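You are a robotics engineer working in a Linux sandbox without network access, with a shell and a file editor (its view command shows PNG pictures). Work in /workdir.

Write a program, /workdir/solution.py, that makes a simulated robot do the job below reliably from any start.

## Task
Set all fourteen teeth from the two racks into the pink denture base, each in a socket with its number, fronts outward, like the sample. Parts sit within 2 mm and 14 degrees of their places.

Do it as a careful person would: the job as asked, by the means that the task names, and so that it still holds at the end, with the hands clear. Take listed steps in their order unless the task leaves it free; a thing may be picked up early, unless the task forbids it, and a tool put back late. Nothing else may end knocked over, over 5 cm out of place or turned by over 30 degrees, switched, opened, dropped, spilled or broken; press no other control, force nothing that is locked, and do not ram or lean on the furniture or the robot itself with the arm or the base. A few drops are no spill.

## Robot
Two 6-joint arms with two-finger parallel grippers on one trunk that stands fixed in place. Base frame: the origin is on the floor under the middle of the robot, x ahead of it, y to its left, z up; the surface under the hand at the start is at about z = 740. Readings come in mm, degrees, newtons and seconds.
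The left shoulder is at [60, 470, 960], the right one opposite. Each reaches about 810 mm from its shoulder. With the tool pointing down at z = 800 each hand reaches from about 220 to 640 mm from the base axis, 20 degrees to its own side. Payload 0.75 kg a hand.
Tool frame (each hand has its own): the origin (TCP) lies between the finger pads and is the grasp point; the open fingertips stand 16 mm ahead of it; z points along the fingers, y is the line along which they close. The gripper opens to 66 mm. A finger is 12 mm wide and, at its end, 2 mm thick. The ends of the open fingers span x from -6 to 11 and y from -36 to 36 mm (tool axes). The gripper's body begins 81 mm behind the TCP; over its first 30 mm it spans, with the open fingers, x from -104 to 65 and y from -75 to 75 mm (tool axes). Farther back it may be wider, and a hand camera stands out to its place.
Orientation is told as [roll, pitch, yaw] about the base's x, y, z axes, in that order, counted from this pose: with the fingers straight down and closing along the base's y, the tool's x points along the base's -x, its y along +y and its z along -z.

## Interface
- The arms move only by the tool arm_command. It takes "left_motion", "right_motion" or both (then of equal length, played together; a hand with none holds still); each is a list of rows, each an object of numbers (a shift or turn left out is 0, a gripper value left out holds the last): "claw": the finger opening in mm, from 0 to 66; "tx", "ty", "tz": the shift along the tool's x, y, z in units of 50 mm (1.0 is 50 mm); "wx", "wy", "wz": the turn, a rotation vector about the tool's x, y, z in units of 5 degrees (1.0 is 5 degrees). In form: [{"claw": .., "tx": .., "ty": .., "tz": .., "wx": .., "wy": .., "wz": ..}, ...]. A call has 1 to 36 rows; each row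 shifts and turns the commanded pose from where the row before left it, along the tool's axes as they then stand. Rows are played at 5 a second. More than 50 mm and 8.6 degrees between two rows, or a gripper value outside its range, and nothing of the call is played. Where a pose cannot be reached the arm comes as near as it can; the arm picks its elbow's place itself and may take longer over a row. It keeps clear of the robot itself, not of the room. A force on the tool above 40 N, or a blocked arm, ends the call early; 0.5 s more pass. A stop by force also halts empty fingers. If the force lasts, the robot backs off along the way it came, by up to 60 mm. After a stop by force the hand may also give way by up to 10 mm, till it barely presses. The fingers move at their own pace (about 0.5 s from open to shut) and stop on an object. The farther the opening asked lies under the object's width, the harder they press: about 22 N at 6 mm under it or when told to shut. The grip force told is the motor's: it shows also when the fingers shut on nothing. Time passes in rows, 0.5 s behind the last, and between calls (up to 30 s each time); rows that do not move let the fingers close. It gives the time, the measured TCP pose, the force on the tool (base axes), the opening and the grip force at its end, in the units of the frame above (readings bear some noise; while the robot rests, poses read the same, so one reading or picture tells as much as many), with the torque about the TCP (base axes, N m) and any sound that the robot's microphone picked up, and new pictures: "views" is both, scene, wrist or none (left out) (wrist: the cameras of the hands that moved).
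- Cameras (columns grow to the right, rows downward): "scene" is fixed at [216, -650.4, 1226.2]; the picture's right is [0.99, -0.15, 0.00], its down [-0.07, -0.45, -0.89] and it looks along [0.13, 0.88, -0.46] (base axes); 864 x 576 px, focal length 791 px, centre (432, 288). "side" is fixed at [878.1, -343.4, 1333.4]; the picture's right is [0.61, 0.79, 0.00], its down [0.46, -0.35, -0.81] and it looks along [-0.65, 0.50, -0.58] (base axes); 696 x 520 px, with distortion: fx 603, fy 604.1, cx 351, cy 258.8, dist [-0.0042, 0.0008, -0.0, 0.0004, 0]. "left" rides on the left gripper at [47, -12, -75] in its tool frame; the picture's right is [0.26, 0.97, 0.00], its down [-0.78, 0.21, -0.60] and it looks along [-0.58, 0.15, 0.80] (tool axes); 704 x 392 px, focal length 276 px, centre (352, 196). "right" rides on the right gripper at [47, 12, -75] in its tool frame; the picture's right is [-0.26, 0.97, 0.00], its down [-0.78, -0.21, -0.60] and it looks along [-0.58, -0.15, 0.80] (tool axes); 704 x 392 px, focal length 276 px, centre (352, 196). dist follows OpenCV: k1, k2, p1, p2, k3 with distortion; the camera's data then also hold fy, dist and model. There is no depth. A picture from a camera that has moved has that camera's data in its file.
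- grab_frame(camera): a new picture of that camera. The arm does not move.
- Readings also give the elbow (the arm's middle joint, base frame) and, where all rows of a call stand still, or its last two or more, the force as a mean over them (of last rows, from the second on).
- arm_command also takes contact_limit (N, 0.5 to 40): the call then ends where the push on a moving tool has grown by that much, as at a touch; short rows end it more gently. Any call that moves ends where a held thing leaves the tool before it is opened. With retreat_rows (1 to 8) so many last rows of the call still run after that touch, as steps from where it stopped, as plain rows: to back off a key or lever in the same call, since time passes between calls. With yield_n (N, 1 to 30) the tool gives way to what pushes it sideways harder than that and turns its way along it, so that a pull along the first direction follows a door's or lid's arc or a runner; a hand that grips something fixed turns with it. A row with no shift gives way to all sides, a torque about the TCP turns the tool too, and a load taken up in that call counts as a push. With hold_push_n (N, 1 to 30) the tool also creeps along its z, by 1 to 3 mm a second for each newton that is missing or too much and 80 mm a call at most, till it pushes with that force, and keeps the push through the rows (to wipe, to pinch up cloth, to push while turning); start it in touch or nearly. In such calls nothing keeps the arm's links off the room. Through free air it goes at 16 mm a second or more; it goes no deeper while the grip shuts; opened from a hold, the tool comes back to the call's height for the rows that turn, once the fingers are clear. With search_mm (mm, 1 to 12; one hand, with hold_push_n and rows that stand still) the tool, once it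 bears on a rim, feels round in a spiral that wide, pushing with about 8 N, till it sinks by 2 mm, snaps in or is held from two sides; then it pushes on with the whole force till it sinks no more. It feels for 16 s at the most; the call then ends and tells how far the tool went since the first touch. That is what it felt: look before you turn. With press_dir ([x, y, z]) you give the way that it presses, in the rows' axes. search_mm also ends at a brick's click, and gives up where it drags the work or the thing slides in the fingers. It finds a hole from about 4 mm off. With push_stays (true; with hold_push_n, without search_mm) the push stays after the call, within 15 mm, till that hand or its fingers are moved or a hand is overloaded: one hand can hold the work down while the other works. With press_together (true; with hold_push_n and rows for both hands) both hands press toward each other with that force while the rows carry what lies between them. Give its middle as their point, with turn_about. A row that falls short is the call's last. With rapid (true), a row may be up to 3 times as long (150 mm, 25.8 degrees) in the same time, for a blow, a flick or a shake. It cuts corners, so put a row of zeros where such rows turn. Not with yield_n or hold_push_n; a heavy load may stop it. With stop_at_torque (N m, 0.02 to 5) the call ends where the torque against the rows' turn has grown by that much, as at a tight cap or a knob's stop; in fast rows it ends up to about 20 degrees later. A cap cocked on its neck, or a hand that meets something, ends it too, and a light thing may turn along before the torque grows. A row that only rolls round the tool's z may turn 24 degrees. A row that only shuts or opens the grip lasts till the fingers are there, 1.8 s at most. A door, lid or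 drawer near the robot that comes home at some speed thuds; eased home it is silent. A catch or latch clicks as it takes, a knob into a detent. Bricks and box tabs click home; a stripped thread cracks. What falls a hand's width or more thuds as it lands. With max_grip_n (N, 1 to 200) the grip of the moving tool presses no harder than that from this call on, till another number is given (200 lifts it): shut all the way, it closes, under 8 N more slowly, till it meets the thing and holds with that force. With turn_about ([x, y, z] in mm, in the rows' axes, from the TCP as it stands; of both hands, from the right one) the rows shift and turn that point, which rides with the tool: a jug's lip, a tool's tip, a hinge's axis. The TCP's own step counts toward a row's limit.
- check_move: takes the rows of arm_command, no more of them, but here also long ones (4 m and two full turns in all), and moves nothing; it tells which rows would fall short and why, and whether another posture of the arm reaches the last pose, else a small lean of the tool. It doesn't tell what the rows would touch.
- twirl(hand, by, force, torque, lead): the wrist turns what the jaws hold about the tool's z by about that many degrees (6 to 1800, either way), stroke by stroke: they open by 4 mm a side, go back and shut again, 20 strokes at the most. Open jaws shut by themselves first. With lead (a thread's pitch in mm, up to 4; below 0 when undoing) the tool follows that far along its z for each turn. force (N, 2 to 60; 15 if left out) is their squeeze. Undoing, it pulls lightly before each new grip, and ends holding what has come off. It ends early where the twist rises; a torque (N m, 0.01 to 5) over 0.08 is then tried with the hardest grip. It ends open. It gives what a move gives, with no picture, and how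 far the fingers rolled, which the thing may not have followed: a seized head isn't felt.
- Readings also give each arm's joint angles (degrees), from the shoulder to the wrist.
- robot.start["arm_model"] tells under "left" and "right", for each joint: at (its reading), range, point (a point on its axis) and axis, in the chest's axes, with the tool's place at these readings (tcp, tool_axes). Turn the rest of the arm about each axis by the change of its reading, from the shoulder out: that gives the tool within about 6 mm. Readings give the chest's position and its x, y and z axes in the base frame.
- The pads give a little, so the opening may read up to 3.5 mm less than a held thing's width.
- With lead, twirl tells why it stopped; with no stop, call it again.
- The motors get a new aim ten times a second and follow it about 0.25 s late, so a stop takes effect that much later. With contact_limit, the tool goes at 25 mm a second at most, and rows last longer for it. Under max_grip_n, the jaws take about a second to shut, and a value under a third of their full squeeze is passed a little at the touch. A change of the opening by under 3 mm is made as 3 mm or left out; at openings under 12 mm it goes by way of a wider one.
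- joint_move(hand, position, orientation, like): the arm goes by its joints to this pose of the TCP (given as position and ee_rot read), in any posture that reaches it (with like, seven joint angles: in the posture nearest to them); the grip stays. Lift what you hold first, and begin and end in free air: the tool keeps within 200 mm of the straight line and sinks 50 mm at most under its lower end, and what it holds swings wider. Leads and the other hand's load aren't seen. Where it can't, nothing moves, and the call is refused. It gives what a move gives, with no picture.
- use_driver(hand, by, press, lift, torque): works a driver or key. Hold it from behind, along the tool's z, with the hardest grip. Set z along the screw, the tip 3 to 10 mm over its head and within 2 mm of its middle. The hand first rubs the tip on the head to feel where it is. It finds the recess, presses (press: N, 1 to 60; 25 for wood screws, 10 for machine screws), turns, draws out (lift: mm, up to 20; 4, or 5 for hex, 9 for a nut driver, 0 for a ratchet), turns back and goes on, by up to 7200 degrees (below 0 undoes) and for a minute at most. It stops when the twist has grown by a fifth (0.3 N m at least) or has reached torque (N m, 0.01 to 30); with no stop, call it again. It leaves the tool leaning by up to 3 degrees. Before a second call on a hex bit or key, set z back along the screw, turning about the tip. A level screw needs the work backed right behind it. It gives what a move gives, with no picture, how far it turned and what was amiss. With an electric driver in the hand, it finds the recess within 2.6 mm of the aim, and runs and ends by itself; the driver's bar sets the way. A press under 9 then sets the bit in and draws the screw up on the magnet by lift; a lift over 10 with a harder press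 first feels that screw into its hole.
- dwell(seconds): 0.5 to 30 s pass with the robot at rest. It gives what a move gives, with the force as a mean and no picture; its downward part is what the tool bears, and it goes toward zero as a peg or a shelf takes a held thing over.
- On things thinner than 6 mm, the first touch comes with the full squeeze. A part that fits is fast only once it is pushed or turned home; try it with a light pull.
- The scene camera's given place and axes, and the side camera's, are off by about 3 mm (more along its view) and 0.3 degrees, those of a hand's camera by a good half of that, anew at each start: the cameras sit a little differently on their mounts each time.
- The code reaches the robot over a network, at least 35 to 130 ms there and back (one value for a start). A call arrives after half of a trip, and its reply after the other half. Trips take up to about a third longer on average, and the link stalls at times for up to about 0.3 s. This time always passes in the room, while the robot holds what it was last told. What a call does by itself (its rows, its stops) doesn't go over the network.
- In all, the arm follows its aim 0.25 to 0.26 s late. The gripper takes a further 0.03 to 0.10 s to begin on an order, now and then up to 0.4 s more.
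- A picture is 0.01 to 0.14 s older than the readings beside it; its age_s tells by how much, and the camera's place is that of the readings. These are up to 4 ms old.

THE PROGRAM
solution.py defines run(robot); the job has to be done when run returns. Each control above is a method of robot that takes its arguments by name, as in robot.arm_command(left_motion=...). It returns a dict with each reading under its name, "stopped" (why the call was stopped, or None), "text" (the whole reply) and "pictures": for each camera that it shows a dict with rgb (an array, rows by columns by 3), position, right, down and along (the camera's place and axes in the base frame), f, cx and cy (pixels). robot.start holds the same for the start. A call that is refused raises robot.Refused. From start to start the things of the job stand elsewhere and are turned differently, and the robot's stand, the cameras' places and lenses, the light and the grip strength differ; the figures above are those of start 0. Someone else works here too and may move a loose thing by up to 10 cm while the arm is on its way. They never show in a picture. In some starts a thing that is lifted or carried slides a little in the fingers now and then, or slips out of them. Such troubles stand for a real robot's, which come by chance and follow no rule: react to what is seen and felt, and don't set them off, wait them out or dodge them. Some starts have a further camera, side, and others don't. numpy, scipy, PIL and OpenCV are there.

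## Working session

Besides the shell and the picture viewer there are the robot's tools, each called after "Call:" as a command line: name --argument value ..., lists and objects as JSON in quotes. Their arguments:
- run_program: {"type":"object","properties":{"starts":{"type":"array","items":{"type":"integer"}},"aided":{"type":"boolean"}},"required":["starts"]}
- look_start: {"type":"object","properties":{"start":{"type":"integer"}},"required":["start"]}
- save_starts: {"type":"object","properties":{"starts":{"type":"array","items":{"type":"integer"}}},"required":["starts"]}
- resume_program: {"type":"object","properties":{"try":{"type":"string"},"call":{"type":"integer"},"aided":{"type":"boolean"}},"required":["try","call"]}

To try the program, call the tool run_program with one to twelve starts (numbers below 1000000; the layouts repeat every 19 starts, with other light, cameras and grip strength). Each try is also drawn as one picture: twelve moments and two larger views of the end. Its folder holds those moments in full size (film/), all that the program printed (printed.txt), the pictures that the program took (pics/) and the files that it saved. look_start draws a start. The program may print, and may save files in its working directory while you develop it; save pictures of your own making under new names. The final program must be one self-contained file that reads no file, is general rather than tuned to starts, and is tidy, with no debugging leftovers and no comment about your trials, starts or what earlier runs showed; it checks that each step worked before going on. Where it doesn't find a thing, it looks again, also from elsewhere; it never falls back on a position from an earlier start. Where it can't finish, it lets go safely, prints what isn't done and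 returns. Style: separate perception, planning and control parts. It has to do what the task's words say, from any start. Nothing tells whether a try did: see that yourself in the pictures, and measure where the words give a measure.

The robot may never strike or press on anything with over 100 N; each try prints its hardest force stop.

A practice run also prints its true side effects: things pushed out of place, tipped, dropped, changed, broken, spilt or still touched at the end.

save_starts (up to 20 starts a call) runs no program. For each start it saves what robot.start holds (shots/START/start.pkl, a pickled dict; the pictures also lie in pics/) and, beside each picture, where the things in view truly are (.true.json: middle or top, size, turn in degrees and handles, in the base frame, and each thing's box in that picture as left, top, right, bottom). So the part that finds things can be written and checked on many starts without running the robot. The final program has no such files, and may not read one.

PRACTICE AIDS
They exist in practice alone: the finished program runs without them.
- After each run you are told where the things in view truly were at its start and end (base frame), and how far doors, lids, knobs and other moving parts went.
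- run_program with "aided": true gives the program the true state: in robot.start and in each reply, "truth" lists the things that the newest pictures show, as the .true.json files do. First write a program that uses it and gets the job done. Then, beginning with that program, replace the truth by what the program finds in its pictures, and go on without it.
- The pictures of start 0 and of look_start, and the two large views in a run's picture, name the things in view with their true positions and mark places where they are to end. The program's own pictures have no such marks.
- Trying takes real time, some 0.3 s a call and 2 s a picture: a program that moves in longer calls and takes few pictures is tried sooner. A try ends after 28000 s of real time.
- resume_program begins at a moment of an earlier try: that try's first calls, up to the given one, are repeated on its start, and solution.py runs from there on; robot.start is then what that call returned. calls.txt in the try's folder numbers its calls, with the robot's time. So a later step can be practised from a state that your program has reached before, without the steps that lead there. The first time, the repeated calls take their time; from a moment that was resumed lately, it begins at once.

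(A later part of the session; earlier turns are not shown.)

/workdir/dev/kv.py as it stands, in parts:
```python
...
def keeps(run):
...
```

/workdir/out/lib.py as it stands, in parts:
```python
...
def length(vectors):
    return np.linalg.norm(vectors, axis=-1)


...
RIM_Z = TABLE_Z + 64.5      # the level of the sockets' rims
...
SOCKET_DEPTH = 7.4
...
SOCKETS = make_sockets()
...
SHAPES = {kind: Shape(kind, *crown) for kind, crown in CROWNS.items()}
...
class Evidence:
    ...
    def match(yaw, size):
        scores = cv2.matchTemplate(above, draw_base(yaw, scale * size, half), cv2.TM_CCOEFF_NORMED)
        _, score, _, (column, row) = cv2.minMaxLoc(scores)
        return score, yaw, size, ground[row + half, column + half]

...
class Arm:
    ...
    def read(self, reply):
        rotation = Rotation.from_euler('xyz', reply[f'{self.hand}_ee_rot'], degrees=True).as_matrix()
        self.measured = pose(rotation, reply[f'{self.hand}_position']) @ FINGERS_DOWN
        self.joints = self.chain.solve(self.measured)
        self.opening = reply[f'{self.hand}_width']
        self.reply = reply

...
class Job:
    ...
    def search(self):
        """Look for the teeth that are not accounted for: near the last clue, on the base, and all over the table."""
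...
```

```bash
cd /workdir; cat src/f_fit.py src/f_seat.py src/g_table.py
```

```text
# ======================================================================================
# Perception: fitting a tooth's shape to pictures
# ======================================================================================

def blurred(images, sigma):
    """Blur a stack of images with any number of channels."""
    return cv2.GaussianBlur(images.reshape(-1, *images.shape[2:]), (0, 0), sigma).reshape(images.shape)


def widened(masks, radius):
    return np.array([grown(mask, radius) > 0 for mask in masks])


def fill_in(images, known):
    """Spread the known pixels of a stack of images over the others."""
    weights = known[..., None].astype(np.float32)
    layers = np.concatenate([images * weights, weights], -1)
    spread = sum(share * np.array([cv2.GaussianBlur(layer, (0, 0), sigma) for layer in layers])
                 for sigma, share in ((1.0, 1.0), (2.0, 1e-2), (4.0, 1e-4), (12.0, 1e-6)))
    return np.where(known[..., None], images, spread[..., :-1] / (spread[..., -1:] + 1e-14))


def silhouettes(view, teeth):
    """A mask of what some teeth, given as (shape, pose), cover in a view."""
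    mask = np.zeros(view.rgb.shape[:2], np.uint8)
    for shape, frame in teeth:
        outline = view.project(carry(frame, shape.surface[::2]))
        if np.abs(outline).max() < 3 * view.size[0]:
            cv2.fillConvexPoly(mask, cv2.convexHull(np.round(outline * 8).astype(np.int32)), 1, shift=3)
    return mask


@dataclass(eq=False)
class Match:
    """A shape near an expected pose, and how badly it fits some pictures there."""
    shape: Shape
    expected: np.ndarray
    hinge: np.ndarray       # the axes, in the tooth's frame, along and about which it may be off
    spread: tuple           # by how much it may be off
    change: np.ndarray = field(default_factory=lambda: np.zeros(6))
    offsets: np.ndarray = None      # for each view, pixels by which it lies off its calibration
    cost: float = np.inf
    lead: float = np.inf    # how many times worse the best different match was

    @property
    def frame(self):
        return self.expected @ self.hinge @ motion(self.change) @ inverse(self.hinge)

    @property
    def middle(self):
        return carry(self.frame, (0, 0, self.shape.height / 2))

    def resembles(self, other, degrees):
        change = inverse(self.frame) @ other.frame
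        return other.shape is self.shape and length(self.middle - other.middle) < 4 and any(
            length(step_of(change @ turn('z', yaw))[3:]) < degrees for yaw in range(0, 360, self.shape.period))


class Patches:
    """The parts of some views round a place, to be compared with drawings of a tooth.

    A drawing is the background, filled in from around the tooth, with the shape laid over it,
    shaded by whatever light fits best.  Brightness, yellowness and redness are compared.
    """

    CHANNELS = np.array([[0.3, 0.5, 1], [0.6, 0.5, -1], [0.1, -1, 0]], np.float32)
    NOISE = np.array([0.045, 0.02, 0.04], np.float32)
    BLUR = (0.75, 1.1)      # of brightness and of colour, in pixels
    STIFFNESS = np.diag([0.1, 20, 20, 20] + [100] * 7).astype(np.float32)       # against uneven light
    DOUBT = 8.0             # the cost of being off by as much as expected

    def __init__(self, views, corners, others=(), slack=0.8):
        """corners enclose the place; other teeth are disregarded; each view may be off by slack pixels."""
        self.views, self.slack = views, slack
        outlines = np.array([view.project(corners) for view in views])
        size = np.minimum(np.ptp(outlines, axis=1).max(0).astype(int) + 10, 150)
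        starts = np.round((outlines.min(1) + outlines.max(1) - size) / 2).astype(int)
        self.pixels = starts[:, None, None] + np.indices(size).T
        self.area = size.prod()
        self.image = blurred(self.cut([view.colour for view in views]) @ self.CHANNELS, 0.5)
        self.usable = ~self.cut([view.finger_mask | (grown(silhouettes(view, others), 1) > 0) for view in views]) & np.array(
            [np.all((pixels >= 0) & (pixels < view.size), -1) for view, pixels in zip(views, self.pixels)])
        smooth = blurred(self.image, 0.8)
        ratio = smooth[..., 1] / (smooth[..., 0] + 0.1)
        usual = np.median(ratio, axis=(1, 2), keepdims=True)
        marked = 0.45 * np.percentile(ratio - usual, 96, axis=(1, 2), keepdims=True)
        self.ivory = (ratio - usual > np.clip(marked, 0.04, 0.1)) & (smooth[..., 2] < 0.3 * smooth[..., 0])
        self.palest = np.stack([np.minimum(usual.ravel(), 0.05) + 0.08, np.zeros(len(views))], -1)
        self.separate(self.ivory)

    def cut(self, images):
        cells = [np.clip(pixels, 0, view.size - 1) for view, pixels in zip(self.views, self.pixels)]
        return np.array([image[cell[..., 1], cell[..., 0]] for image, cell in zip(images, cells)])

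    def cover(self, shape, frame, offsets=None):
        """The pixels that a shape covers."""
        return self.draw(shape, frame, self.cast(shape, frame, offsets))[..., 0] > 0.5

    def outline(self, matches):
        """What some matches cover, with the ivory that adjoins it."""
        covered = np.any([self.cover(match.shape, match.frame, match.offsets) for match in matches], axis=0)
        return covered | (self.ivory & widened(covered, 2))

    def separate(self, teeth):
        """Fill in the background behind a mask."""
        self.background = fill_in(self.image, self.usable & ~widened(teeth, 3))
        self.weights = (self.usable[..., None] / self.NOISE).astype(np.float32)

    def cast(self, shape, frame, offsets):
        """The rays that meet a shape: their pixels, directions, first and deepest points, and widths."""
        pixels = self.pixels if offsets is None else self.pixels - offsets[:, None, None]
        directions = np.vstack([view.rays(own).reshape(-1, 3) for view, own in zip(self.views, pixels)])
        origins = np.repeat([view.camera[:3, 3] for view in self.views], self.area, axis=0)
        rays, first, deepest = shape.trace(carry(inverse(frame), origins), directions @ frame[:3, :3])
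        origins, directions = origins[rays], directions[rays]
        widths = np.array([1 / view.scale_at(frame[:3, 3]) for view in self.views])[rays // self.area]
        return rays, directions, origins + first[:, None] * directions, origins + deepest[:, None] * directions, widths

    def draw(self, shape, frame, cast):
        """Images of the terms that the shading is made of; the first is how much of a pixel is covered."""
        rays, directions, first, deepest, widths = cast
        back = inverse(frame)
        cover = np.clip(0.5 - shape.lookup(carry(back, deepest))[:, 0] / widths / 1.2, 0, 1)
        points, directions = carry(back, first), directions @ frame[:3, :3]
        values = shape.lookup(points)
        facing = np.maximum(-(values[:, 1:4] * directions).sum(1), 0.35)
        points = points + directions * np.clip(values[:, 0] / facing, -0.6, 0.3)[:, None]
        values = shape.lookup(points)
        x, y, z = frame[:3, :3] @ unit(values[:, 1:4]).T
        shelter = np.maximum(values[:, 4] + 0.36 * values[:, 0] - 0.4, 0) * (points[:, 2] > 10)
        terms = np.zeros((self.usable.size, len(self.STIFFNESS)), np.float32)
        terms[rays] = (cover * np.array([np.ones_like(x), x, y, z, x * y, x * z, y * z, x * x - y * y, z * z - 0.3,
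                                         4 * shelter, points[:, 2] / 10 - 1])).T
        return terms.reshape(*self.usable.shape, -1)

    def layers(self, terms, light):
        """The lit tooth and what it leaves of the background, each blurred as the three channels are."""
        both = np.stack([(terms @ light[:, None, :, None])[..., 0], terms[..., 0]], -1)
        sharp, soft = (blurred(both, sigma) for sigma in self.BLUR)
        tooth, cover = np.moveaxis(np.stack([sharp, soft, soft], -1), -2, 0)
        return tooth, (1 - cover) * self.background

    def illuminate(self, terms):
        """The light and tint that fit best, the misfit that is left, and each pixel's trust."""
        count = len(self.views)
        basis = blurred(terms, self.BLUR[0])
        wanted = (self.image[..., 0] - (1 - basis[..., 0]) * self.background[..., 0]).reshape(count, -1, 1)
        basis, trust = basis.reshape(count, self.area, -1), np.ones_like(self.image)
        for _ in range(2):
            weights = trust * self.weights ** 2
            weighted = (basis * weights[..., 0].reshape(count, -1, 1)).swapaxes(1, 2)
            light = np.linalg.solve(weighted @ basis + self.STIFFNESS, weighted @ wanted)[..., 0]
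            tooth, rest = self.layers(terms, light)
            tint = (weights * tooth * (self.image - rest)).sum((1, 2)) / ((weights * tooth ** 2).sum((1, 2)) + 1e-6)
            tint = np.c_[np.ones(count), np.clip(tint[:, 1:], self.palest, (0.6, 0.2))].astype(np.float32)[:, None, None]
            misfit = (tooth * tint + rest - self.image) * self.weights
            trust = 1 / (1 + misfit ** 2 / 4)
        return light, tint, misfit, trust, basis

    def slopes(self, match, free, cast, light, tint, trust, basis):
        """How the misfit changes with the free coordinates of a match, less what the light could explain."""
        def drawing(step):
            frame = replace(match, change=match.change + step).frame
            tooth, rest = self.layers(self.draw(match.shape, frame, cast), light)
            return tooth * tint + rest

        count, root, start = len(self.views), self.weights * np.sqrt(trust), drawing(0)
        steps = np.diag([0.1] * 3 + [1.0] * 3)[free]
        columns = np.stack([(drawing(step) - start) * root / float(step.sum()) for step in steps], -1)
        columns = columns.reshape(count, self.area, 3, -1)
        basis = basis * root[..., 0].reshape(count, -1, 1)
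        across = basis.swapaxes(1, 2)
        columns[:, :, 0] -= basis @ np.linalg.solve(across @ basis + self.STIFFNESS, across @ columns[:, :, 0])
        return columns.reshape(count, -1, len(free))

    def refine(self, match, rounds=6):
        """Improve a match."""
        count, free = len(self.views), np.flatnonzero(match.spread)
        scales = np.r_[np.take(match.spread, free), np.full(2 * count, self.slack)]
        x = np.r_[match.change[free], np.zeros(2 * count) if match.offsets is None else match.offsets.ravel()] / scales
        best = None
        for remaining in range(rounds, -1, -1):
            change, offsets = np.split(x * scales, [len(free)])
            match = replace(match, change=change @ np.eye(6)[free], offsets=offsets.reshape(-1, 2))
            cast = self.cast(match.shape, match.frame, match.offsets)
            light, tint, misfit, trust, basis = self.illuminate(self.draw(match.shape, match.frame, cast))
            match.cost = float(4 * np.log1p(misfit ** 2 / 4).sum() + self.DOUBT * x @ x)
            gain = np.inf if best is None else best.cost - match.cost
            best = match if gain > 0 else best
            if not remaining or abs(gain) < 0.001 * match.cost:
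                return best
            slopes = self.slopes(match, free, cast, light, tint, trust, basis)
            jacobian = np.zeros((count, slopes.shape[1], len(x)), np.float32)
            jacobian[..., :len(free)] = slopes
            for index, view in enumerate(self.views):
                across = (match.expected @ match.hinge)[:3, :3].T @ view.camera[:3, :2] / view.scale_at(match.middle)
                jacobian[index, :, len(free) + 2 * index:][:, :2] = slopes[index, :, :3] @ across
            jacobian = jacobian.reshape(-1, len(x)) * scales
            x = x - 1.2 * np.linalg.solve(jacobian.T @ jacobian + self.DOUBT * np.eye(len(x)),
                                          jacobian.T @ (misfit * np.sqrt(trust)).ravel() + self.DOUBT * x)

    def contest(self, matches, likeness=12):
        """Refine rival matches, dropping the poor and the duplicate ones; the best comes first."""
        for rounds, survivors in ((1, 20), (2, 10), (4, 6), (6, 6)):
            ranked = sorted((self.refine(match, rounds) for match in matches), key=lambda match: match.cost)
            matches = []
            for match in ranked:
                if len(matches) < survivors and not any(match.resembles(other, likeness) for other in matches):
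                    matches.append(match)
            self.separate(self.outline([match for match in matches[:2] if match.cost < 1.5 * matches[0].cost]))
        return matches

    def unexplained(self, match):
        """The cost of a match as a share of the cost of there being no tooth."""
        return match.cost / (4 * np.log1p(((self.background - self.image) * self.weights) ** 2 / 4).sum())


def hull(frame, margin=0.0):
    """Points that enclose any tooth in a pose."""
    ring = [carry(turn('z', yaw), (5.5 + margin, 0, 0)) for yaw in range(0, 360, 45)]
    return carry(frame, [point + z * UP for point in ring for z in (-1 - margin, 18 + margin)])


def upright(shape, foot, yaw):
    """The guess that a tooth stands, on the table if its foot is low enough."""
    if foot[2] > TABLE_Z + 7:
        return Match(shape, standing(*foot, yaw), shift(0, 0, 8), (2, 2, 2, 15, 15, 40))
    return Match(shape, standing(*foot[:2], TABLE_Z, yaw), shift(0, 0, 8), (2, 2, 0.9, 0, 0, 40),
                 np.eye(6)[2] * np.clip(foot[2] - TABLE_Z, -3, 3))


def lying(shape, place, direction, roll=0, tilt=82):
    """The guess that a tooth lies with its crown in some direction, on the table if the place is low enough."""
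    frame = standing(*place, direction) @ turn('y', tilt) @ turn('z', roll) @ shift(0, 0, -10)
    drop = carry(frame, shape.surface)[:, 2].min() - TABLE_Z
    spread = (0.7, 2, 2, 25, 5, 15) if drop < 8 else (2, 2, 2, 25, 15, 25)
    return Match(shape, shift(0, 0, -drop * (drop < 8)) @ frame, standing(0, 0, 10, -roll), spread)


def lying_guesses(shape, place, direction):
    """On each of its four faces; an incisor can also rest on the hollow of its back."""
    attitudes = [(roll, 82) for roll in range(0, shape.period, 90)] + [(270, 110)] * ('incisor' in shape.kind)
    return [lying(shape, place, direction + way, *attitude) for attitude in attitudes for way in (0, 180)]


def match_standing(views, place, kinds, others):
    patches = Patches(views, hull(shift(*place - 10 * UP), 4), others)
    rough = patches.contest([upright(SHAPES['premolar'], place - (SPOT_Z - TABLE_Z) * UP, 0)])[0]
    patches = Patches(views, hull(rough.frame, 1), others)
    patches.separate(patches.outline([rough]))
    matches = patches.contest([upright(SHAPES[kind], rough.frame[:3, 3], yaw)
                               for kind in kinds for yaw in range(0, SHAPES[kind].period, 30)])
    return matches, patches.unexplained(matches[0])


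def match_lying(views, place, kinds, others):
    patches = Patches(views, hull(shift(*place - 8 * UP), 6), others)
    rough = patches.contest([lying(SHAPES['premolar'], place, direction) for direction in range(0, 360, 30)])[0]
    matches = patches.contest([guess for kind in kinds for guess in
                               lying_guesses(SHAPES[kind], carry(rough.frame, (0, 0, 10)), heading(rough.frame[:3, 2]))])
    return matches, patches.unexplained(matches[0])


def recognise(views, place, kinds, others=()):
    """The likely ways in which a tooth of one of some kinds stands or lies near a place, the best first.

    others are the teeth round it, as (shape, pose).  Also tells how much the best leaves unexplained.
    """
    results = []
    for matcher in (match_standing, match_lying)[::1 if abs(place[2] - SPOT_Z) < 3 else -1]:
        results.append(matcher(views, place, kinds, others))
        if results[-1][1] < 0.2:
            break
    return min(results, key=lambda result: result[1])


def lead_of(matches):
    """How many times worse than the best match the best different one is."""
    rivals = [match for match in matches if not match.resembles(matches[0], 35)]
    return rivals[0].cost / matches[0].cost if rivals else np.inf


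def look_again(view, tooth, others):
    """A tooth's pose as one view shows it, if it has only shifted a little; and how well that fits."""
    patches = Patches([view], hull(tooth.frame, 3), others, slack=0.01)
    match = Match(tooth.shape, tooth.frame, inverse(tooth.frame) @ shift(*tooth.middle), (2, 2, 0.01, 0, 0, 2))
    for _ in range(2):
        match = patches.refine(match)
        patches.separate(patches.outline([match]))
    return match, patches.unexplained(match)


def fit_in_hand(view, shape, expected, spread):
    """The pose of a held tooth in the tool's frame, and how well that fits.

    spread is told about the grip: across the camera's line of sight, from finger to finger, and along it.
    """
    patches = Patches([view.from_frame(view.tool)], hull(expected, 2), slack=0.05)
    sight = turn('y', heading((FINGERTIP - view.calibration.mount[:3, 3])[[2, 0]]))
    guess = Match(shape, expected, inverse(expected) @ shift(*GRIP_POINT) @ sight, spread)
    starts = [replace(guess, change=np.r_[0, 0, 0, 1.2 * np.multiply(way, spread[3:5]), 0])
              for way in ((0, 0), (1, 0), (-1, 0), (0, 1), (0, -1))]
    patches.separate(np.any([patches.cover(shape, start.frame) for start in starts], axis=0))
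    match = patches.contest(starts, 4)[0]
    return match, patches.unexplained(match)


# ======================================================================================
# Perception: the teeth in the base
# ======================================================================================

def crowns_in(sockets, base=np.eye(4)):
    return [(SEATED_SHAPES[socket.kind], base @ socket.seat) for socket in sockets]


def crown_share(views, socket, filled):
    """How much ivory most of some views, in the base's frame, show where a socket's crown would be."""
    shares, others = [], crowns_in(other for other in filled if other is not socket)
    for view in views:
        core = morphed(cv2.MORPH_ERODE, silhouettes(view, crowns_in([socket])), 2) > grown(silhouettes(view, others), 1)
        core &= ~view.finger_mask
        red, green, _ = view.colour[core].T + 0.04
        if core.sum() >= 15:
            shares.append(np.mean(view.yellowness[core] - 0.2 * np.log(red / green) > 0.035))
    return sorted(shares)[len(shares) // 3] if shares else np.nan


def seat_height(views, socket, filled):
    """How far the tooth in a socket stands above its seat, from some views in the base's frame."""
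    shape, others = SEATED_SHAPES[socket.kind], crowns_in(other for other in filled if other is not socket)
    patches = Patches(views, hull(socket.frame @ shift(0, 0, -1), 0.5), others, slack=0.4)
    guess = Match(shape, socket.seat, shift(0, 0, 4), (0.3, 0.3, 2, 4, 4, 4))
    starts = [replace(guess, change=np.eye(6)[2] * height) for height in (0, 3)]
    patches.separate(np.any([patches.cover(shape, start.frame) for start in starts], axis=0))
    return patches.contest(starts, 0)[0].change[2]


def stray_spots(view, filled):
    """The pixels at the middles of ivory things on the base, other than its seated teeth; the view is in its frame."""
    ring = carry(turn('z', np.arange(0, 360, 5)), (BASE_RADIUS - 5, 0, -PALATE_DEPTH))
    plate = np.median(sample(view.yellowness, view.project(ring[view.shows(ring)])))
    above = np.zeros(view.rgb.shape[:2], np.uint8)
    cv2.fillConvexPoly(above, cv2.convexHull(view.project(np.vstack([ring, ring + 14 * UP])).astype(np.int32)), 1)
    red, green, _ = np.moveaxis(cv2.GaussianBlur(view.colour, (0, 0), 0.8), -1, 0)
    ivory = (view.yellowness > max(plate, 0.06) + 0.03) & (green > 0.17) & (red < 1.25 * green) & ~view.finger_mask
    ivory &= above > grown(silhouettes(view, crowns_in(filled)), 2)
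    return blobs(opened(ivory, 2), 14 * view.scale_at(np.zeros(3)) ** 2)[0]


def find_stray(views, filled):
    """Where some views, in the base's frame, show a tooth on the base that is not seated; or None."""
    sightings = [(view, stray_spots(view, filled)) for view in views]
    for view, pixels in sightings:
        for place in view.on_level(pixels, 0):
            for within in (12, 5):
                place = None if place is None else locate_spot(sightings, place, within)
            if place is not None and abs(place[2]) < 16:
                return place
    return None


# ======================================================================================
# Perception: what stands on the table
# ======================================================================================

MAP_CELL = 2.0
MAP_CORNER = np.array([60.0, -560.0, TABLE_Z])
MAP_POINTS = MAP_CORNER + MAP_CELL * np.indices((420, 560, 1))[..., 0].transpose(1, 2, 0)


def map_cells(points):
    cells = np.clip((points[..., :2] - MAP_CORNER[:2]) / MAP_CELL + 0.5, 0, np.subtract(MAP_POINTS.shape[:2], 1))
    return tuple(np.moveaxis(cells.astype(int), -1, 0))


def shade_map(views):
    """How bright each of MAP_POINTS is in most views, as a share of the table round it; 0 if unseen."""
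    layers = []
    for view in views:
        seen = view.shows(MAP_POINTS) & (gap(MAP_POINTS, view.camera[:3, 3]) < 330)
        grey = sample(view.colour.min(2), view.project(MAP_POINTS)) * seen
        table = cv2.morphologyEx(cv2.medianBlur(grey, 5), cv2.MORPH_CLOSE, np.ones((61, 61), np.uint8))
        layers.append(np.where(seen, grey / np.maximum(table, 0.6), np.inf))
        view.forget()
    middle = np.isfinite(layers).sum(0, keepdims=True) // 2
    return np.nan_to_num(np.take_along_axis(np.sort(layers, axis=0), middle, 0)[0], posinf=0).astype(np.float32)


def map_table(views):
    """Masks over MAP_POINTS of the racks, and of all else that does not look like bare table."""
    shade = closed(shade_map(views), 1)
    racks = np.zeros(shade.shape, np.uint8)
    for outline in cv2.findContours(opened(closed(shade < 0.55, 3), 6), cv2.RETR_LIST, cv2.CHAIN_APPROX_SIMPLE)[0]:
        width, span = np.sort(cv2.minAreaRect(outline)[1]) * MAP_CELL
        if 35 < width < 68 and 130 < span < 200:
            cv2.fillConvexPoly(racks, cv2.convexHull(outline), 1)
    return racks > 0, closed(opened((shade < 0.86) & (grown(racks, 6) == 0), 3), 12) > 0
```

```bash
cd /workdir; ls runs; cat dev/kv.py dev/lib.py dev/h6.py; cat dev/sm.sh; grep -h -E "sunk|letting|seats" runs/013_start7/out.txt | cut -c1-170 | head -60
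```

```text
002_start1
003_start0
004_start0
005_start0
005_start6
005_start7
006_start7
007_start0
008_start0
008_start7
009_start0
009_start12
009_start8
010_start0
010_start14
011_start0
011_start14
012_start0
012_start12
012_start14
012_start9
013_start1
013_start12
013_start2
013_start4
013_start6
013_start7
exec(open('/workdir/dev/lib.py').read())
def keeps(run):
    L=load(run);st=L[0];K=[]
    with open(f'/workdir/runs/{run}/keep.pkl','rb') as f:
        while 1:
            try: K.append(pickle.load(f))
            except EOFError: break
    ch={h:Chain(st['arm_model'][h],np.array(st['chest position'])) for h in('left','right')}
    class LV:
        def __init__(s,d): s.d=d
        def __call__(s):
            d=s.d;c=Calibration(ch[d['hand']],d['cal'][1]);c.values=d['cal'][0];v=View(L[d['n']]['pictures'][d['hand']],c,d['joints'],d['opening']);v.n=d['n'];return v
    for k in K:
        k['v']=[LV(d) for d in k.get('views',[])]
        if k.get('tooth'): k['m']=Match(**dict(k['tooth'],shape=SHAPES[k['tooth']['shape']]))
    return L,K,ch
def measured(r,h): return pose(Rotation.from_euler('xyz',r[h+'_ee_rot'],degrees=True).as_matrix(),r[h+'_position'])@FINGERS_DOWN
def crop(v,c,w=60,h=60,k=3,text=''):
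    im=cv2.getRectSubPix(np.clip(v.colour*190,0,255).astype(np.uint8),(w,h),(float(c[0]),float(c[1])));im=cv2.resize(im,None,fx=k,fy=k,interpolation=cv2.INTER_CUBIC)
    cv2.putText(im,text,(2,10),0,.38,(0,255,0),1);return im
def rgb(im): return np.clip(im@np.linalg.inv(Patches.CHANNELS)*190,0,255).astype(np.uint8)
def picture(P,m,k=3,text=''):
    cast=P.cast(m.shape,m.frame,m.offsets);terms=P.draw(m.shape,m.frame,cast);light,tint,mis,_,_=P.illuminate(terms);t,r=P.layers(terms,light);D=t*tint+r;out=[]
    for i,v in enumerate(P.views):
        a=cv2.resize(rgb(P.image[i]),None,fx=k,fy=k,interpolation=cv2.INTER_CUBIC);b=cv2.resize(rgb(D[i]*P.usable[i][...,None]),None,fx=k,fy=k,interpolation=cv2.INTER_CUBIC)
        c=cv2.resize(terms[i,...,0],None,fx=k,fy=k,interpolation=cv2.INTER_CUBIC)>.5;e=c&~(cv2.erode(c.astype(np.uint8),np.ones((3,3)))>0);o=a.copy();o[e]=(0,255,255)
        out.append(np.hstack([o,b]))
    im=np.hstack(out);cv2.putText(im,text,(2,10),0,.38,(0,255,0),1);return im
exec(open('/workdir/out/lib.py').read())
import pickle,sys,time
np.set_printoptions(suppress=True,linewidth=220,precision=2,formatter={'float':lambda v:'%.2f'%v})
def load(run):
    L=[]
    with open(f'/workdir/runs/{run}/log.pkl','rb') as f:
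        while 1:
            try: L.append(pickle.load(f))
            except EOFError: return L
class Pic(dict):
    def __getitem__(s,k):
        v=dict.__getitem__(s,k);return cv2.imdecode(v,1) if k=='rgb' and v.ndim<3 else v
_load=load
def load(run):
    L=_load(run)
    for r in L: r['pictures']={c:Pic(p) for c,p in r['pictures'].items()}
    return L
def save(im,name='a',k=1): cv2.imwrite(f'/workdir/out/{name}.png',cv2.resize(np.ascontiguousarray(im),None,fx=k,fy=k,interpolation=cv2.INTER_CUBIC)[...,::-1] if im.ndim==3 else im)
def tile(ims,cols):
    h=max(i.shape[0] for i in ims);w=max(i.shape[1] for i in ims);W=np.zeros((h*((len(ims)+cols-1)//cols),w*cols,3),np.uint8)
    for k,i in enumerate(ims): W[k//cols*h:k//cols*h+i.shape[0],k%cols*w:k%cols*w+i.shape[1]]=i
    return W
class Fake:
    def __init__(s,start): s.start=start
exec(open('/workdir/dev/kv.py').read())
L,K,ch=keeps(sys.argv[1]);a,b=map(int,sys.argv[2:4]);cal={}
for k in K:
    for d in k.get('views',[]):
        if k['n']<=b or d['hand'] not in cal: c=Calibration(ch[d['hand']],d['cal'][1]);c.values=d['cal'][0];cal[d['hand']]=c
for n in range(a,b+1):
    r=L[n];h='left' if 'left_motion' in r['kw'] else 'right' if 'right_motion' in r['kw'] else None
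    if not h: print(n,r['call']);continue
    rows=r['kw'][h+'_motion'];j=ch[h].solve(measured(r,h));T=cal[h].tool(j);low=carry(T,finger_points(r[h+'_width']))[:,2].min();body=carry(T,BODY_POINTS)[:,2].min()
    print(n,h[0],len(rows),'mm',np.array([50*length([x['tx'],x['ty'],x['tz']]) for x in rows[:4]]).round(1),rows[0].get('claw',''),'tip',carry(T,FINGERTIP).round(1),'low %.1f body %.0f w %.1f'%(low,body,r[h+'_width']),'F',np.array(r[h+'_force']).round(),(r['stopped'] or '')[60:80])
#!/bin/bash
# sm.sh run from to : condensed log
awk -v a=${2:-0} -v b=${3:-99999} '{n=substr($1,2)+0; if ($1 ~ /^#/ && n>=a && n<=b) print}' /workdir/runs/$1/out.txt | grep -v ' circle \|   sink \| free 0.[0-2]\| hover 0.[3-9]\| sight \| STOP \|confirm u 0.[01]\|settled \[0.[0-9] 0' | sed -E 's/ t[0-9]+ / /; s/ \(the readings.*//; s/stopped in row//; s/ incisor//; s/\| TRUE/|/; s/the force on the tool passed its limit at//' | cut -c1-${W:-150}
#125 t395 sunk [0.4 -0.5 2.6] -> [-0.5 0.5 -5.3] room 9.9 9.9 8.5
#125 t395 letting go [-0.5 0.5 -5.3]
#130 t403 seats [('7 right', '0.93 -0.1')] stray None | TRUE molar d[8.9 -3.8 -0.1] yaw 94 tilt 0
#152 t441 sunk [0.1 0.8 3.3] -> [-0.7 -0.7 -0.8] room 9.7 9.6 4.4
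#163 t454 sunk [0.3 1.0 2.4] -> [0.7 -0.4 -5.9] room 9.7 9.6 4.4
#163 t454 letting go [0.7 -0.4 -5.9]
#170 t467 seats [('5 left', '0.74 -0.1')] stray None | TRUE premola d[8.8 -3.7 -0.1] yaw 116 tilt 0
#195 t509 sunk [-0.1 0.5 2.2] -> [0.2 -0.6 -3.8] room 4.2 3.4 4.1
#195 t509 letting go [0.2 -0.6 -3.8]
#202 t522 seats [('4 left', '0.73 0.3')] stray None | TRUE premola d[5.0 2.6 -0.1] yaw 116 tilt 0
#222 t557 sunk [0.6 0.6 3.9] -> [-0.2 -0.4 -5.5] room 11.4 11.4 3.9
#222 t557 letting go [-0.2 -0.4 -5.5]
#229 t570 seats [('2 left', '0.93 0.4')] stray None | TRUE premola d[-3.0 6.6 -0.1] yaw -56 tilt 0
#252 t608 sunk [0.5 0.7 4.2] -> [0.0 -0.6 -5.3] room 5.2 2.1 4.8
#254 t611 letting go [0.1 -0.2 -3.4]
#261 t624 seats [('3 left', '0.95 0.3')] stray None | TRUE premola d[3.1 1.4 -0.1] yaw -56 tilt 0
#281 t658 sunk [0.8 -1.3 4.4] -> [-0.9 0.8 -5.5] room 11.4 11.4 7.4
#281 t658 letting go [-0.9 0.8 -5.5]
#286 t666 seats [('7 left', '0.98 0.4')] stray None | TRUE molar d[9.0 -3.9 -0.1] yaw -78 tilt 0
#310 t705 sunk [0.5 -0.7 3.2] -> [-0.5 0.6 -5.8] room 11.6 11.4 3.9
#310 t705 letting go [-0.5 0.6 -5.8]
#315 t712 seats [('2 right', '1.00 -0.1')] stray None | TRUE lateral d[8.1 -3.8 -0.1] yaw 40 tilt 0
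#338 t749 sunk [0.3 0.3 4.5] -> [-0.8 1.2 -5.7] room 5.4 5.4 5.1
#339 t750 letting go [-0.5 0.7 -5.5]
#344 t757 seats [('3 right', '0.98 0.1')] stray None | TRUE canine d[8.4 -4.6 0.9] yaw 59 tilt 0
#364 t791 sunk [0.4 -0.5 2.4] -> [-0.3 0.8 -5.8] room 7.1 3.8 5.5
#365 t792 letting go [-0.3 0.4 -4.8]
#370 t800 seats [('1 right', '1.00 0.5')] stray None | TRUE lateral d[-6.2 -4.8 -0.1] yaw -23 tilt 0
#392 t836 sunk [0.7 1.0 4.2] -> [-0.3 -0.3 -6.4] room 6.6 2.4 5.3
#395 t840 letting go [0.2 0.1 -3.9]
#402 t853 seats [('1 left', '0.99 1.1')] stray None | TRUE canine d[-3.6 0.5 0.9] yaw -42 tilt 0
#422 t884 sunk [0.3 -0.6 2.2] -> [0.1 -0.3 -6.1] room 6.9 6.9 8.5
#422 t884 letting go [0.1 -0.3 -6.1]
#427 t892 seats [('6 left', '0.97 0.2')] stray None | TRUE molar d[6.3 4.1 -0.1] yaw -76 tilt 0
#453 t934 sunk [0.7 -0.7 4.0] -> [-0.6 0.5 -5.9] room 10.4 10.3 4.6
#453 t934 letting go [-0.6 0.5 -5.9]
#458 t941 seats [('5 right', '0.97 -0.0')] stray None | TRUE premola d[9.6 -4.6 -0.1] yaw -101 tilt 0
#478 t977 sunk [0.8 0.8 4.3] -> [-0.3 -1.5 -5.3] room 5.2 5.2 6.9
#479 t978 letting go [0.1 -0.9 -4.5]
#486 t991 seats [('4 right', '1.00 0.0')] stray None | TRUE premola d[9.4 -4.5 -0.1] yaw 73 tilt 0
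#502 t1022 sunk [0.6 -1.0 4.1] -> [-1.2 0.3 -5.9] room 8.5 8.5 8.5
#502 t1022 letting go [-1.2 0.3 -5.9]
#507 t1029 seats [('6 right', '0.97 -0.2')] stray None | TRUE molar d[8.6 -4.5 -0.1] yaw 87 tilt 0
#511 t1042 seats [('7 right', '0.99 -0.1'), ('5 left', '0.99 0.3'), ('4 left', '0.98 0.3'), ('2 left', '1.00 -0.1'), ('3 left', '1.00 -0.1'), ('7 left', '0.99 0.1'), ('2 
```

```bash
cd /workdir; cat > dev/j1.py <<'EOF'
exec(open('/workdir/dev/kv.py').read())
import re
for run in sys.argv[1:]:
    L,K,ch=keeps(run);T=open(f'/workdir/runs/{run}/out.txt').read().split('\n');deep={k['n']:k for k in K if k['tag']=='deep'};seq=[]
    for i,l in enumerate(T):
        m=re.match(r'#(\d+) t\d+\s+sink (\S+) (\S+)',l)
        if m: seq.append((int(m[1]),float(m[2]),float(m[3])));continue
        m=re.match(r'#(\d+) t\d+ sunk \[(.*)\] -> \[(.*)\] room (\S+) (\S+) (\S+)',l)
        if m:
            n=int(m[1]);h='left' if 'left_motion' in L[n]['kw'] else 'right';z=float(m[3].split()[2]);lev=z-seq[-1][1] if seq[-1][0]==n else -np.clip(float(m[4])+.5,3,6)
            s=' '.join('%.1f/%.1f/%.0f'%(a+lev,b+lev,L[k][h+'_force'][2]) for k,a,b in seq)
            out=''
            if 'letting' in T[i+1]:
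                n2=int(re.match(r'#(\d+)',T[i+1])[1])+1;k=deep.get(n2)
                if k:
                    so=[x for x in SOCKETS if x.name==k['socket']][0];p=(k['base']@so.frame)[:3,3]
                    t=min([t for t in k['truth'] if t['name'] in SHAPES],key=lambda t:length(t['centre']-p-[0,0,4]))
                    zz=float(re.search(r'\[(.*)\]',T[i+1])[1].split()[2])
                    seat=RIM_Z-SOCKET_DEPTH+SHAPES[so.kind].height/2
                    out='%s %s read %.1f true %.1f tilt %.0f'%(so.name,t['name'][:4],zz,t['centre'][2]-seat-SOCKET_DEPTH,t['tilt'])
            print(run[4:],n,'room',m[4],m[5],'w',m[6],'|',s,'|',out)
        if 'sink' not in l: seq=[]
EOF
export OMP_NUM_THREADS=1; python3 dev/j1.py 013_start{1,2,4,6,7,12} | cut -c6-
```

```text
1 145 room 8.2 8.2 w 3.7 | 2.3/2.3/-1 -2.8/-6.0/3 -3.3/-9.0/3 | 2 right late read -3.3 true -3.6 tilt 2
1 221 room 5.5 2.0 w 5.1 | 3.7/3.7/-1 -4.9/-6.0/3 -5.7/-7.2/4 | 3 right cani read -3.0 true -2.3 tilt 1
2 113 room 9.8 9.8 w 4.1 | 2.4/2.4/-1 -3.9/-6.0/3 -4.9/-8.1/3 -5.2/-9.3/3 | 2 right late read -7.2 true -7.6 tilt 1
2 162 room 6.5 3.0 w 4.9 | 3.6/3.6/-1 -5.3/-6.0/1 | 3 right cani read -3.2 true -3.3 tilt 3
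2 183 room 8.2 7.9 w 4.3 | 2.5/2.5/-0 -3.7/-6.0/4 -6.2/-8.3/4 | 5 right prem read -6.2 true -6.3 tilt 4
2 205 room 4.2 4.2 w 7.0 | 3.7/3.7/-1 -2.5/-4.7/3 -4.8/-6.9/4 | 4 right prem read -4.8 true -5.3 tilt 2
2 238 room 10.1 9.9 w 4.6 | 2.3/2.3/-3 -4.1/-6.0/3 -5.1/-7.9/3 -6.1/-9.1/3 | 5 left prem read -6.1 true -6.3 tilt 6
2 260 room 8.3 8.3 w 8.7 | 3.1/3.1/-2 -4.4/-6.0/3 -5.3/-7.6/4 | 6 left mola read -5.8 true -5.3 tilt 2
2 284 room 8.1 3.4 w 5.2 | 4.1/4.1/0 -3.1/-6.0/4 -5.7/-8.9/4 | 1 right cent read -4.0 true -3.9 tilt 5
2 318 room 6.2 5.9 w 4.3 | 3.7/3.7/-1 -2.2/-6.0/3 -4.0/-9.0/4 -5.8/-11.0/5 | 1 left cent read -5.8 true -4.9 tilt 5
2 343 room 6.2 6.2 w 4.6 | 4.2/4.2/-2 -5.1/-6.0/4 -5.1/-7.2/6 -5.1/-8.4/6 | 2 left late read -4.9 true -5.6 tilt 2
2 366 room 7.5 7.4 w 5.5 | 3.4/3.4/-0 -3.8/-6.0/4 -6.6/-8.2/1 | 3 left cani read -6.6 true -6.3 tilt 2
2 404 room 5.2 5.2 w 4.6 | 4.5/4.5/-0 -2.7/-5.7/6 -2.8/-8.7/11 | 
2 410 room 5.2 5.2 w 4.6 | 2.1/2.1/-2 -2.9/-5.7/5 -2.9/-8.5/9 | 
2 416 room 5.2 5.2 w 4.6 | 2.9/2.9/-2 -2.8/-5.7/4 -2.9/-8.6/8 | 
2 427 room 5.2 5.2 w 4.6 | 2.5/2.5/-1 -3.2/-5.7/6 -3.3/-8.2/15 -3.3/-10.6/11 | 4 left prem read -3.3 true -0.3 tilt 7
2 507 room 4.9 4.9 w 7.0 | 2.7/2.7/-1 -4.1/-5.5/2 -4.6/-6.9/4 -4.9/-8.1/4 | 4 left prem read -4.9 true -4.3 tilt 1
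2 535 room 5.8 5.8 w 8.7 | 2.5/2.5/-3 -4.2/-6.0/4 -4.8/-7.8/6 -5.3/-9.0/6 | 7 left mola read -5.8 true -7.3 tilt 1
2 556 room 10.1 10.0 w 7.5 | 2.8/2.8/-1 -2.6/-6.0/9 -2.7/-9.0/10 | 
2 563 room 10.1 10.0 w 7.5 | 3.0/3.0/-1 -2.7/-6.0/8 -2.7/-9.0/11 | 
2 567 room 10.1 10.0 w 7.5 | 2.3/2.3/0 -2.8/-6.0/6 -2.7/-9.0/10 | 
2 571 room 10.1 10.0 w 7.5 | 2.6/2.6/-0 -2.9/-6.0/6 -3.0/-9.0/10 | 
2 589 room 9.6 9.5 w 7.2 | 4.0/4.0/-2 -3.5/-6.0/7 -3.5/-8.5/9 | 7 right mola read -3.5 true -0.3 tilt 2
2 617 room 6.5 6.5 w 8.7 | 3.8/3.8/-0 -3.9/-6.0/4 -5.1/-8.1/4 -6.2/-9.3/5 | 6 right mola read -6.2 true -6.3 tilt 3
2 652 room 6.4 6.4 w 8.7 | 3.8/3.8/-1 1.1/-6.0/9 | 
4 135 room 4.1 4.0 w 7.6 | 3.8/3.8/-1 -1.2/-4.7/6 -1.2/-7.7/9 | 
4 145 room 4.1 4.0 w 7.6 | 2.2/2.2/-2 -2.0/-4.6/4 -1.9/-7.2/6 | 
4 153 room 4.1 4.0 w 7.6 | 3.3/3.3/-1 -2.3/-4.6/6 -2.3/-6.9/9 -2.3/-9.2/9 | 
4 158 room 4.1 4.0 w 7.6 | 2.3/2.3/-2 -2.0/-4.6/4 -1.9/-7.2/7 | 
4 166 room 3.8 3.6 w 7.6 | 2.3/2.3/-2 -1.4/-4.2/5 -1.4/-7.0/6 | 
4 181 room 3.8 3.6 w 7.3 | 3.9/3.9/-1 -3.0/-4.3/5 -3.0/-5.6/6 -3.0/-6.9/7 | 7 left mola read -3.0 true -2.3 tilt 6
4 208 room 8.1 8.0 w 7.3 | 4.1/4.1/-1 -2.0/-6.0/8 -1.9/-9.0/10 | 
4 215 room 8.1 8.0 w 7.3 | 2.3/2.3/-1 -2.1/-6.0/5 -2.1/-9.0/8 | 
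4 220 room 8.1 8.0 w 7.3 | 2.5/2.5/-2 0.0/-6.0/6 | 
4 226 room 8.1 8.0 w 7.3 | 4.1/4.1/-1 -0.4/-6.0/7 | 
4 240 room 8.2 8.2 w 7.3 | 3.4/3.4/-1 -1.6/-6.0/4 -2.4/-9.0/11 | 
4 253 room 8.2 8.2 w 7.3 | 2.6/2.6/-0 -1.9/-6.0/5 -2.4/-9.0/9 | 
4 257 room 8.2 8.2 w 7.3 | 2.7/2.7/-1 -2.4/-6.0/5 -2.4/-9.0/8 | 
4 264 room 8.2 8.2 w 7.3 | 4.2/4.2/-1 -0.5/-6.0/7 | 
4 285 room 8.4 8.4 w 7.3 | 3.9/3.9/0 -0.3/-6.0/7 | 
4 292 room 8.4 8.4 w 7.3 | 2.5/2.5/-1 -1.0/-6.0/4 | 
4 297 room 8.4 8.4 w 7.3 | 4.4/4.4/-0 -1.5/-6.0/5 -2.9/-9.0/5 | 
4 305 room 8.4 8.4 w 7.3 | 3.8/3.8/-1 -0.3/-6.0/8 | 
4 346 room 10.2 10.2 w 7.3 | 3.5/3.5/-1 -6.8/-6.0/2 | 7 left mola read -6.8 true -7.3 tilt 2
4 411 room 9.3 9.3 w 7.3 | 6.3/6.3/0 -2.4/-6.0/4 -5.2/-9.0/2 -5.3/-10.2/4 | 6 right mola read -5.3 true -5.3 tilt 2
4 440 room 8.2 8.2 w 8.6 | 3.2/3.2/-1 -3.7/-6.0/2 -5.0/-8.3/4 -6.7/-9.5/2 | 7 right mola read -6.7 true -6.3 tilt 1
4 473 room 7.5 7.5 w 6.5 | 3.3/3.3/-1 -3.8/-6.0/6 -3.8/-8.2/6 -3.8/-10.4/7 | 5 right mola read -2.2 true -7.3 tilt 0
4 500 room 9.9 9.9 w 3.8 | 2.0/2.0/-1 -5.1/-6.0/2 -5.4/-7.2/3 | 2 left late read -5.4 true -6.6 tilt 0
4 531 room 5.2 5.2 w 4.9 | 4.0/4.0/-2 -4.4/-5.7/2 -5.7/-7.0/2 | 1 left cent read -5.7 true -5.9 tilt 2
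4 568 room 9.7 9.5 w 4.6 | 1.4/1.4/-0 -4.5/-6.0/3 -6.3/-7.5/2 | 5 left prem read -6.3 true -6.3 tilt 1
4 602 room 6.9 3.0 w 4.6 | 4.2/4.2/-2 -0.1/-6.0/8 | 
4 616 room 6.9 3.0 w 4.6 | 2.9/2.9/-1 -4.8/-6.0/3 -5.0/-7.2/2 -6.7/-8.4/4 | 4 left prem read -3.7 true -3.3 tilt 3
6 111 room 7.8 7.7 w 8.6 | 3.3/3.3/-1 -5.3/-6.0/4 -5.7/-7.2/3 | 7 right mola read -5.7 true -4.3 tilt 2
6 143 room 10.5 10.4 w 3.7 | 4.1/4.1/-0 -3.0/-6.0/4 -5.0/-9.0/4 -6.9/-10.2/4 | 2 left late read -6.9 true -6.6 tilt 1
6 169 room 6.0 6.0 w 5.4 | 2.6/2.6/-1 -5.5/-6.0/2 | 3 left cani read -5.5 true -5.3 tilt 2
6 189 room 9.3 9.2 w 4.5 | 3.9/3.9/-2 -5.4/-6.0/4 | 5 left prem read -5.4 true -5.3 tilt 4
6 220 room 4.8 4.8 w 6.8 | 2.6/2.6/-0 -4.4/-5.3/4 -4.7/-6.5/5 | 4 left prem read -4.7 true -4.3 tilt 3
6 249 room 9.0 8.9 w 6.8 | 3.6/3.6/-1 -3.8/-6.0/3 -6.1/-8.2/4 | 5 right prem read -6.1 true -6.3 tilt 4
6 279 room 10.5 10.4 w 7.3 | 2.8/2.8/-0 -4.8/-6.0/4 -6.2/-7.2/4 | 7 left mola read -6.7 true -6.3 tilt 3
6 311 room 5.0 5.0 w 8.5 | 3.1/3.1/-0 -2.8/-5.5/6 -6.0/-8.2/5 | 6 left mola read -6.0 true -5.3 tilt 1
6 331 room 6.2 6.2 w 8.6 | 4.0/4.0/-1 -3.6/-6.0/3 -6.1/-8.4/4 | 6 right mola read -6.1 true -6.3 tilt 0
6 358 room 11.0 11.0 w 3.7 | 3.9/3.9/-1 -5.8/-6.0/2 | 2 right late read -5.8 true -6.6 tilt 2
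6 388 room 4.5 4.5 w 5.5 | 3.1/3.1/-1 -0.9/-4.9/6 -4.3/-7.9/5 | 3 right cani read -4.3 true -3.3 tilt 3
6 417 room 4.6 4.6 w 6.8 | 4.0/4.0/0 -4.5/-5.0/3 | 4 right prem read -4.5 true -3.3 tilt 1
6 441 room 8.3 3.4 w 5.2 | 3.0/3.0/1 -4.0/-6.0/3 -5.8/-8.0/4 | 1 left cent read -4.1 true -3.9 tilt 1
6 475 room 6.1 2.8 w 5.3 | 3.0/3.0/-1 -2.1/-6.0/4 -5.1/-9.0/4 -5.9/-10.2/4 | 1 right cent read -3.4 true -3.9 tilt 3
7 125 room 9.9 9.9 w 8.5 | 2.6/2.6/-1 -4.9/-6.0/2 -5.3/-7.2/3 | 7 right mola read -5.3 true -5.3 tilt 3
7 152 room 9.7 9.6 w 4.4 | 3.3/3.3/-1 -0.8/-6.0/6 | 
7 163 room 9.7 9.6 w 4.4 | 2.4/2.4/-2 -2.3/-6.0/4 -5.9/-9.0/4 | 5 left prem read -5.9 true -5.3 tilt 3
7 195 room 4.2 3.4 w 4.1 | 2.2/2.2/-1 -2.3/-4.7/2 -3.6/-7.1/4 -3.7/-8.3/5 | 4 left prem read -3.8 true -7.3 tilt 2
7 222 room 11.4 11.4 w 3.9 | 3.9/3.9/-0 -5.5/-6.0/1 | 2 left prem read -5.5 true -7.6 tilt 0
7 252 room 5.2 2.1 w 4.8 | 4.2/4.2/-2 -2.1/-5.7/3 -5.3/-8.7/2 | 3 left prem read -3.4 true -8.3 tilt 0
7 281 room 11.4 11.4 w 7.4 | 4.4/4.4/-0 -4.5/-6.0/4 -4.9/-7.5/4 -5.5/-8.7/4 | 7 left mola read -5.5 true -5.3 tilt 1
7 310 room 11.6 11.4 w 3.9 | 3.2/3.2/-1 -4.5/-6.0/3 -5.8/-7.5/4 | 2 right late read -5.8 true -4.6 tilt 5
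7 338 room 5.4 5.4 w 5.1 | 4.5/4.5/-1 -2.4/-5.9/4 -5.7/-8.9/3 | 3 right cani read -5.5 true -6.3 tilt 4
7 364 room 7.1 3.8 w 5.5 | 2.4/2.4/-0 -4.9/-6.0/4 -5.1/-7.2/4 -5.8/-8.4/4 | 1 right late read -4.8 true -7.9 tilt 0
7 392 room 6.6 2.4 w 5.3 | 4.2/4.2/-0 -4.0/-6.0/4 -5.0/-8.0/2 -5.2/-9.2/4 | 1 left late read -3.9 true -7.9 tilt 0
7 422 room 6.9 6.9 w 8.5 | 2.2/2.2/-2 -4.1/-6.0/5 -6.1/-7.9/6 | 6 left mola read -6.1 true -4.3 tilt 5
7 453 room 10.4 10.3 w 4.6 | 4.0/4.0/-1 -4.3/-6.0/3 -5.9/-7.7/3 | 5 right prem read -5.9 true -6.3 tilt 2
7 478 room 5.2 5.2 w 6.9 | 4.3/4.3/-2 -4.8/-5.7/2 -5.3/-6.9/3 | 4 right prem read -4.5 true -4.3 tilt 1
7 502 room 8.5 8.5 w 8.5 | 4.1/4.1/-1 -3.6/-6.0/5 -5.9/-8.4/4 | 6 right mola read -5.9 true -7.3 tilt 2
12 204 room 9.7 9.7 w 3.5 | 2.8/2.8/-1 -3.3/-6.0/4 -5.5/-8.7/4 | 2 right late read -5.5 true -5.6 tilt 2
12 233 room 6.5 6.5 w 4.5 | 2.2/2.2/-1 -3.1/-6.0/4 -4.8/-8.9/4 -5.0/-10.1/6 | 1 right cent read -5.0 true -4.9 tilt 9
12 258 room 4.2 4.2 w 5.4 | 3.7/3.7/-1 -2.7/-4.7/4 -3.0/-6.7/5 -3.1/-8.4/7 | 
12 268 room 4.2 4.2 w 5.4 | 3.7/3.7/-0 -3.1/-4.7/5 -3.1/-6.3/7 -3.1/-7.8/5 | 
12 283 room 4.2 4.2 w 5.4 | 3.2/3.2/-1 -2.9/-4.7/4 -3.3/-6.5/5 -3.3/-8.0/5 | 3 right cani read -3.3 true -4.3 tilt 5
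12 325 room 4.5 3.2 w 6.1 | 3.2/3.2/-1 -0.7/-5.0/6 -4.3/-8.0/4 -4.6/-9.2/4 | 5 right prem read -3.4 true -3.3 tilt 4
12 358 room 6.9 6.9 w 6.7 | 2.8/2.8/-0 -5.2/-6.0/4 -5.5/-7.2/4 | 4 right prem read -5.5 true -6.3 tilt 4
12 385 room 8.4 8.4 w 8.6 | 4.1/4.1/-1 -4.0/-6.0/2 -4.9/-8.0/3 -6.3/-9.2/4 | 7 right mola read -6.3 true -7.3 tilt 2
12 425 room 6.5 6.5 w 8.6 | 4.4/4.4/-2 -2.1/-6.0/2 -5.1/-9.0/2 -5.3/-10.2/4 | 6 right mola read -5.7 true -7.3 tilt 2
12 453 room 8.6 8.4 w 4.8 | 4.2/4.2/-1 -2.9/-6.0/2 -6.4/-9.0/4 | 3 left cani read -6.4 true -7.3 tilt 4
```

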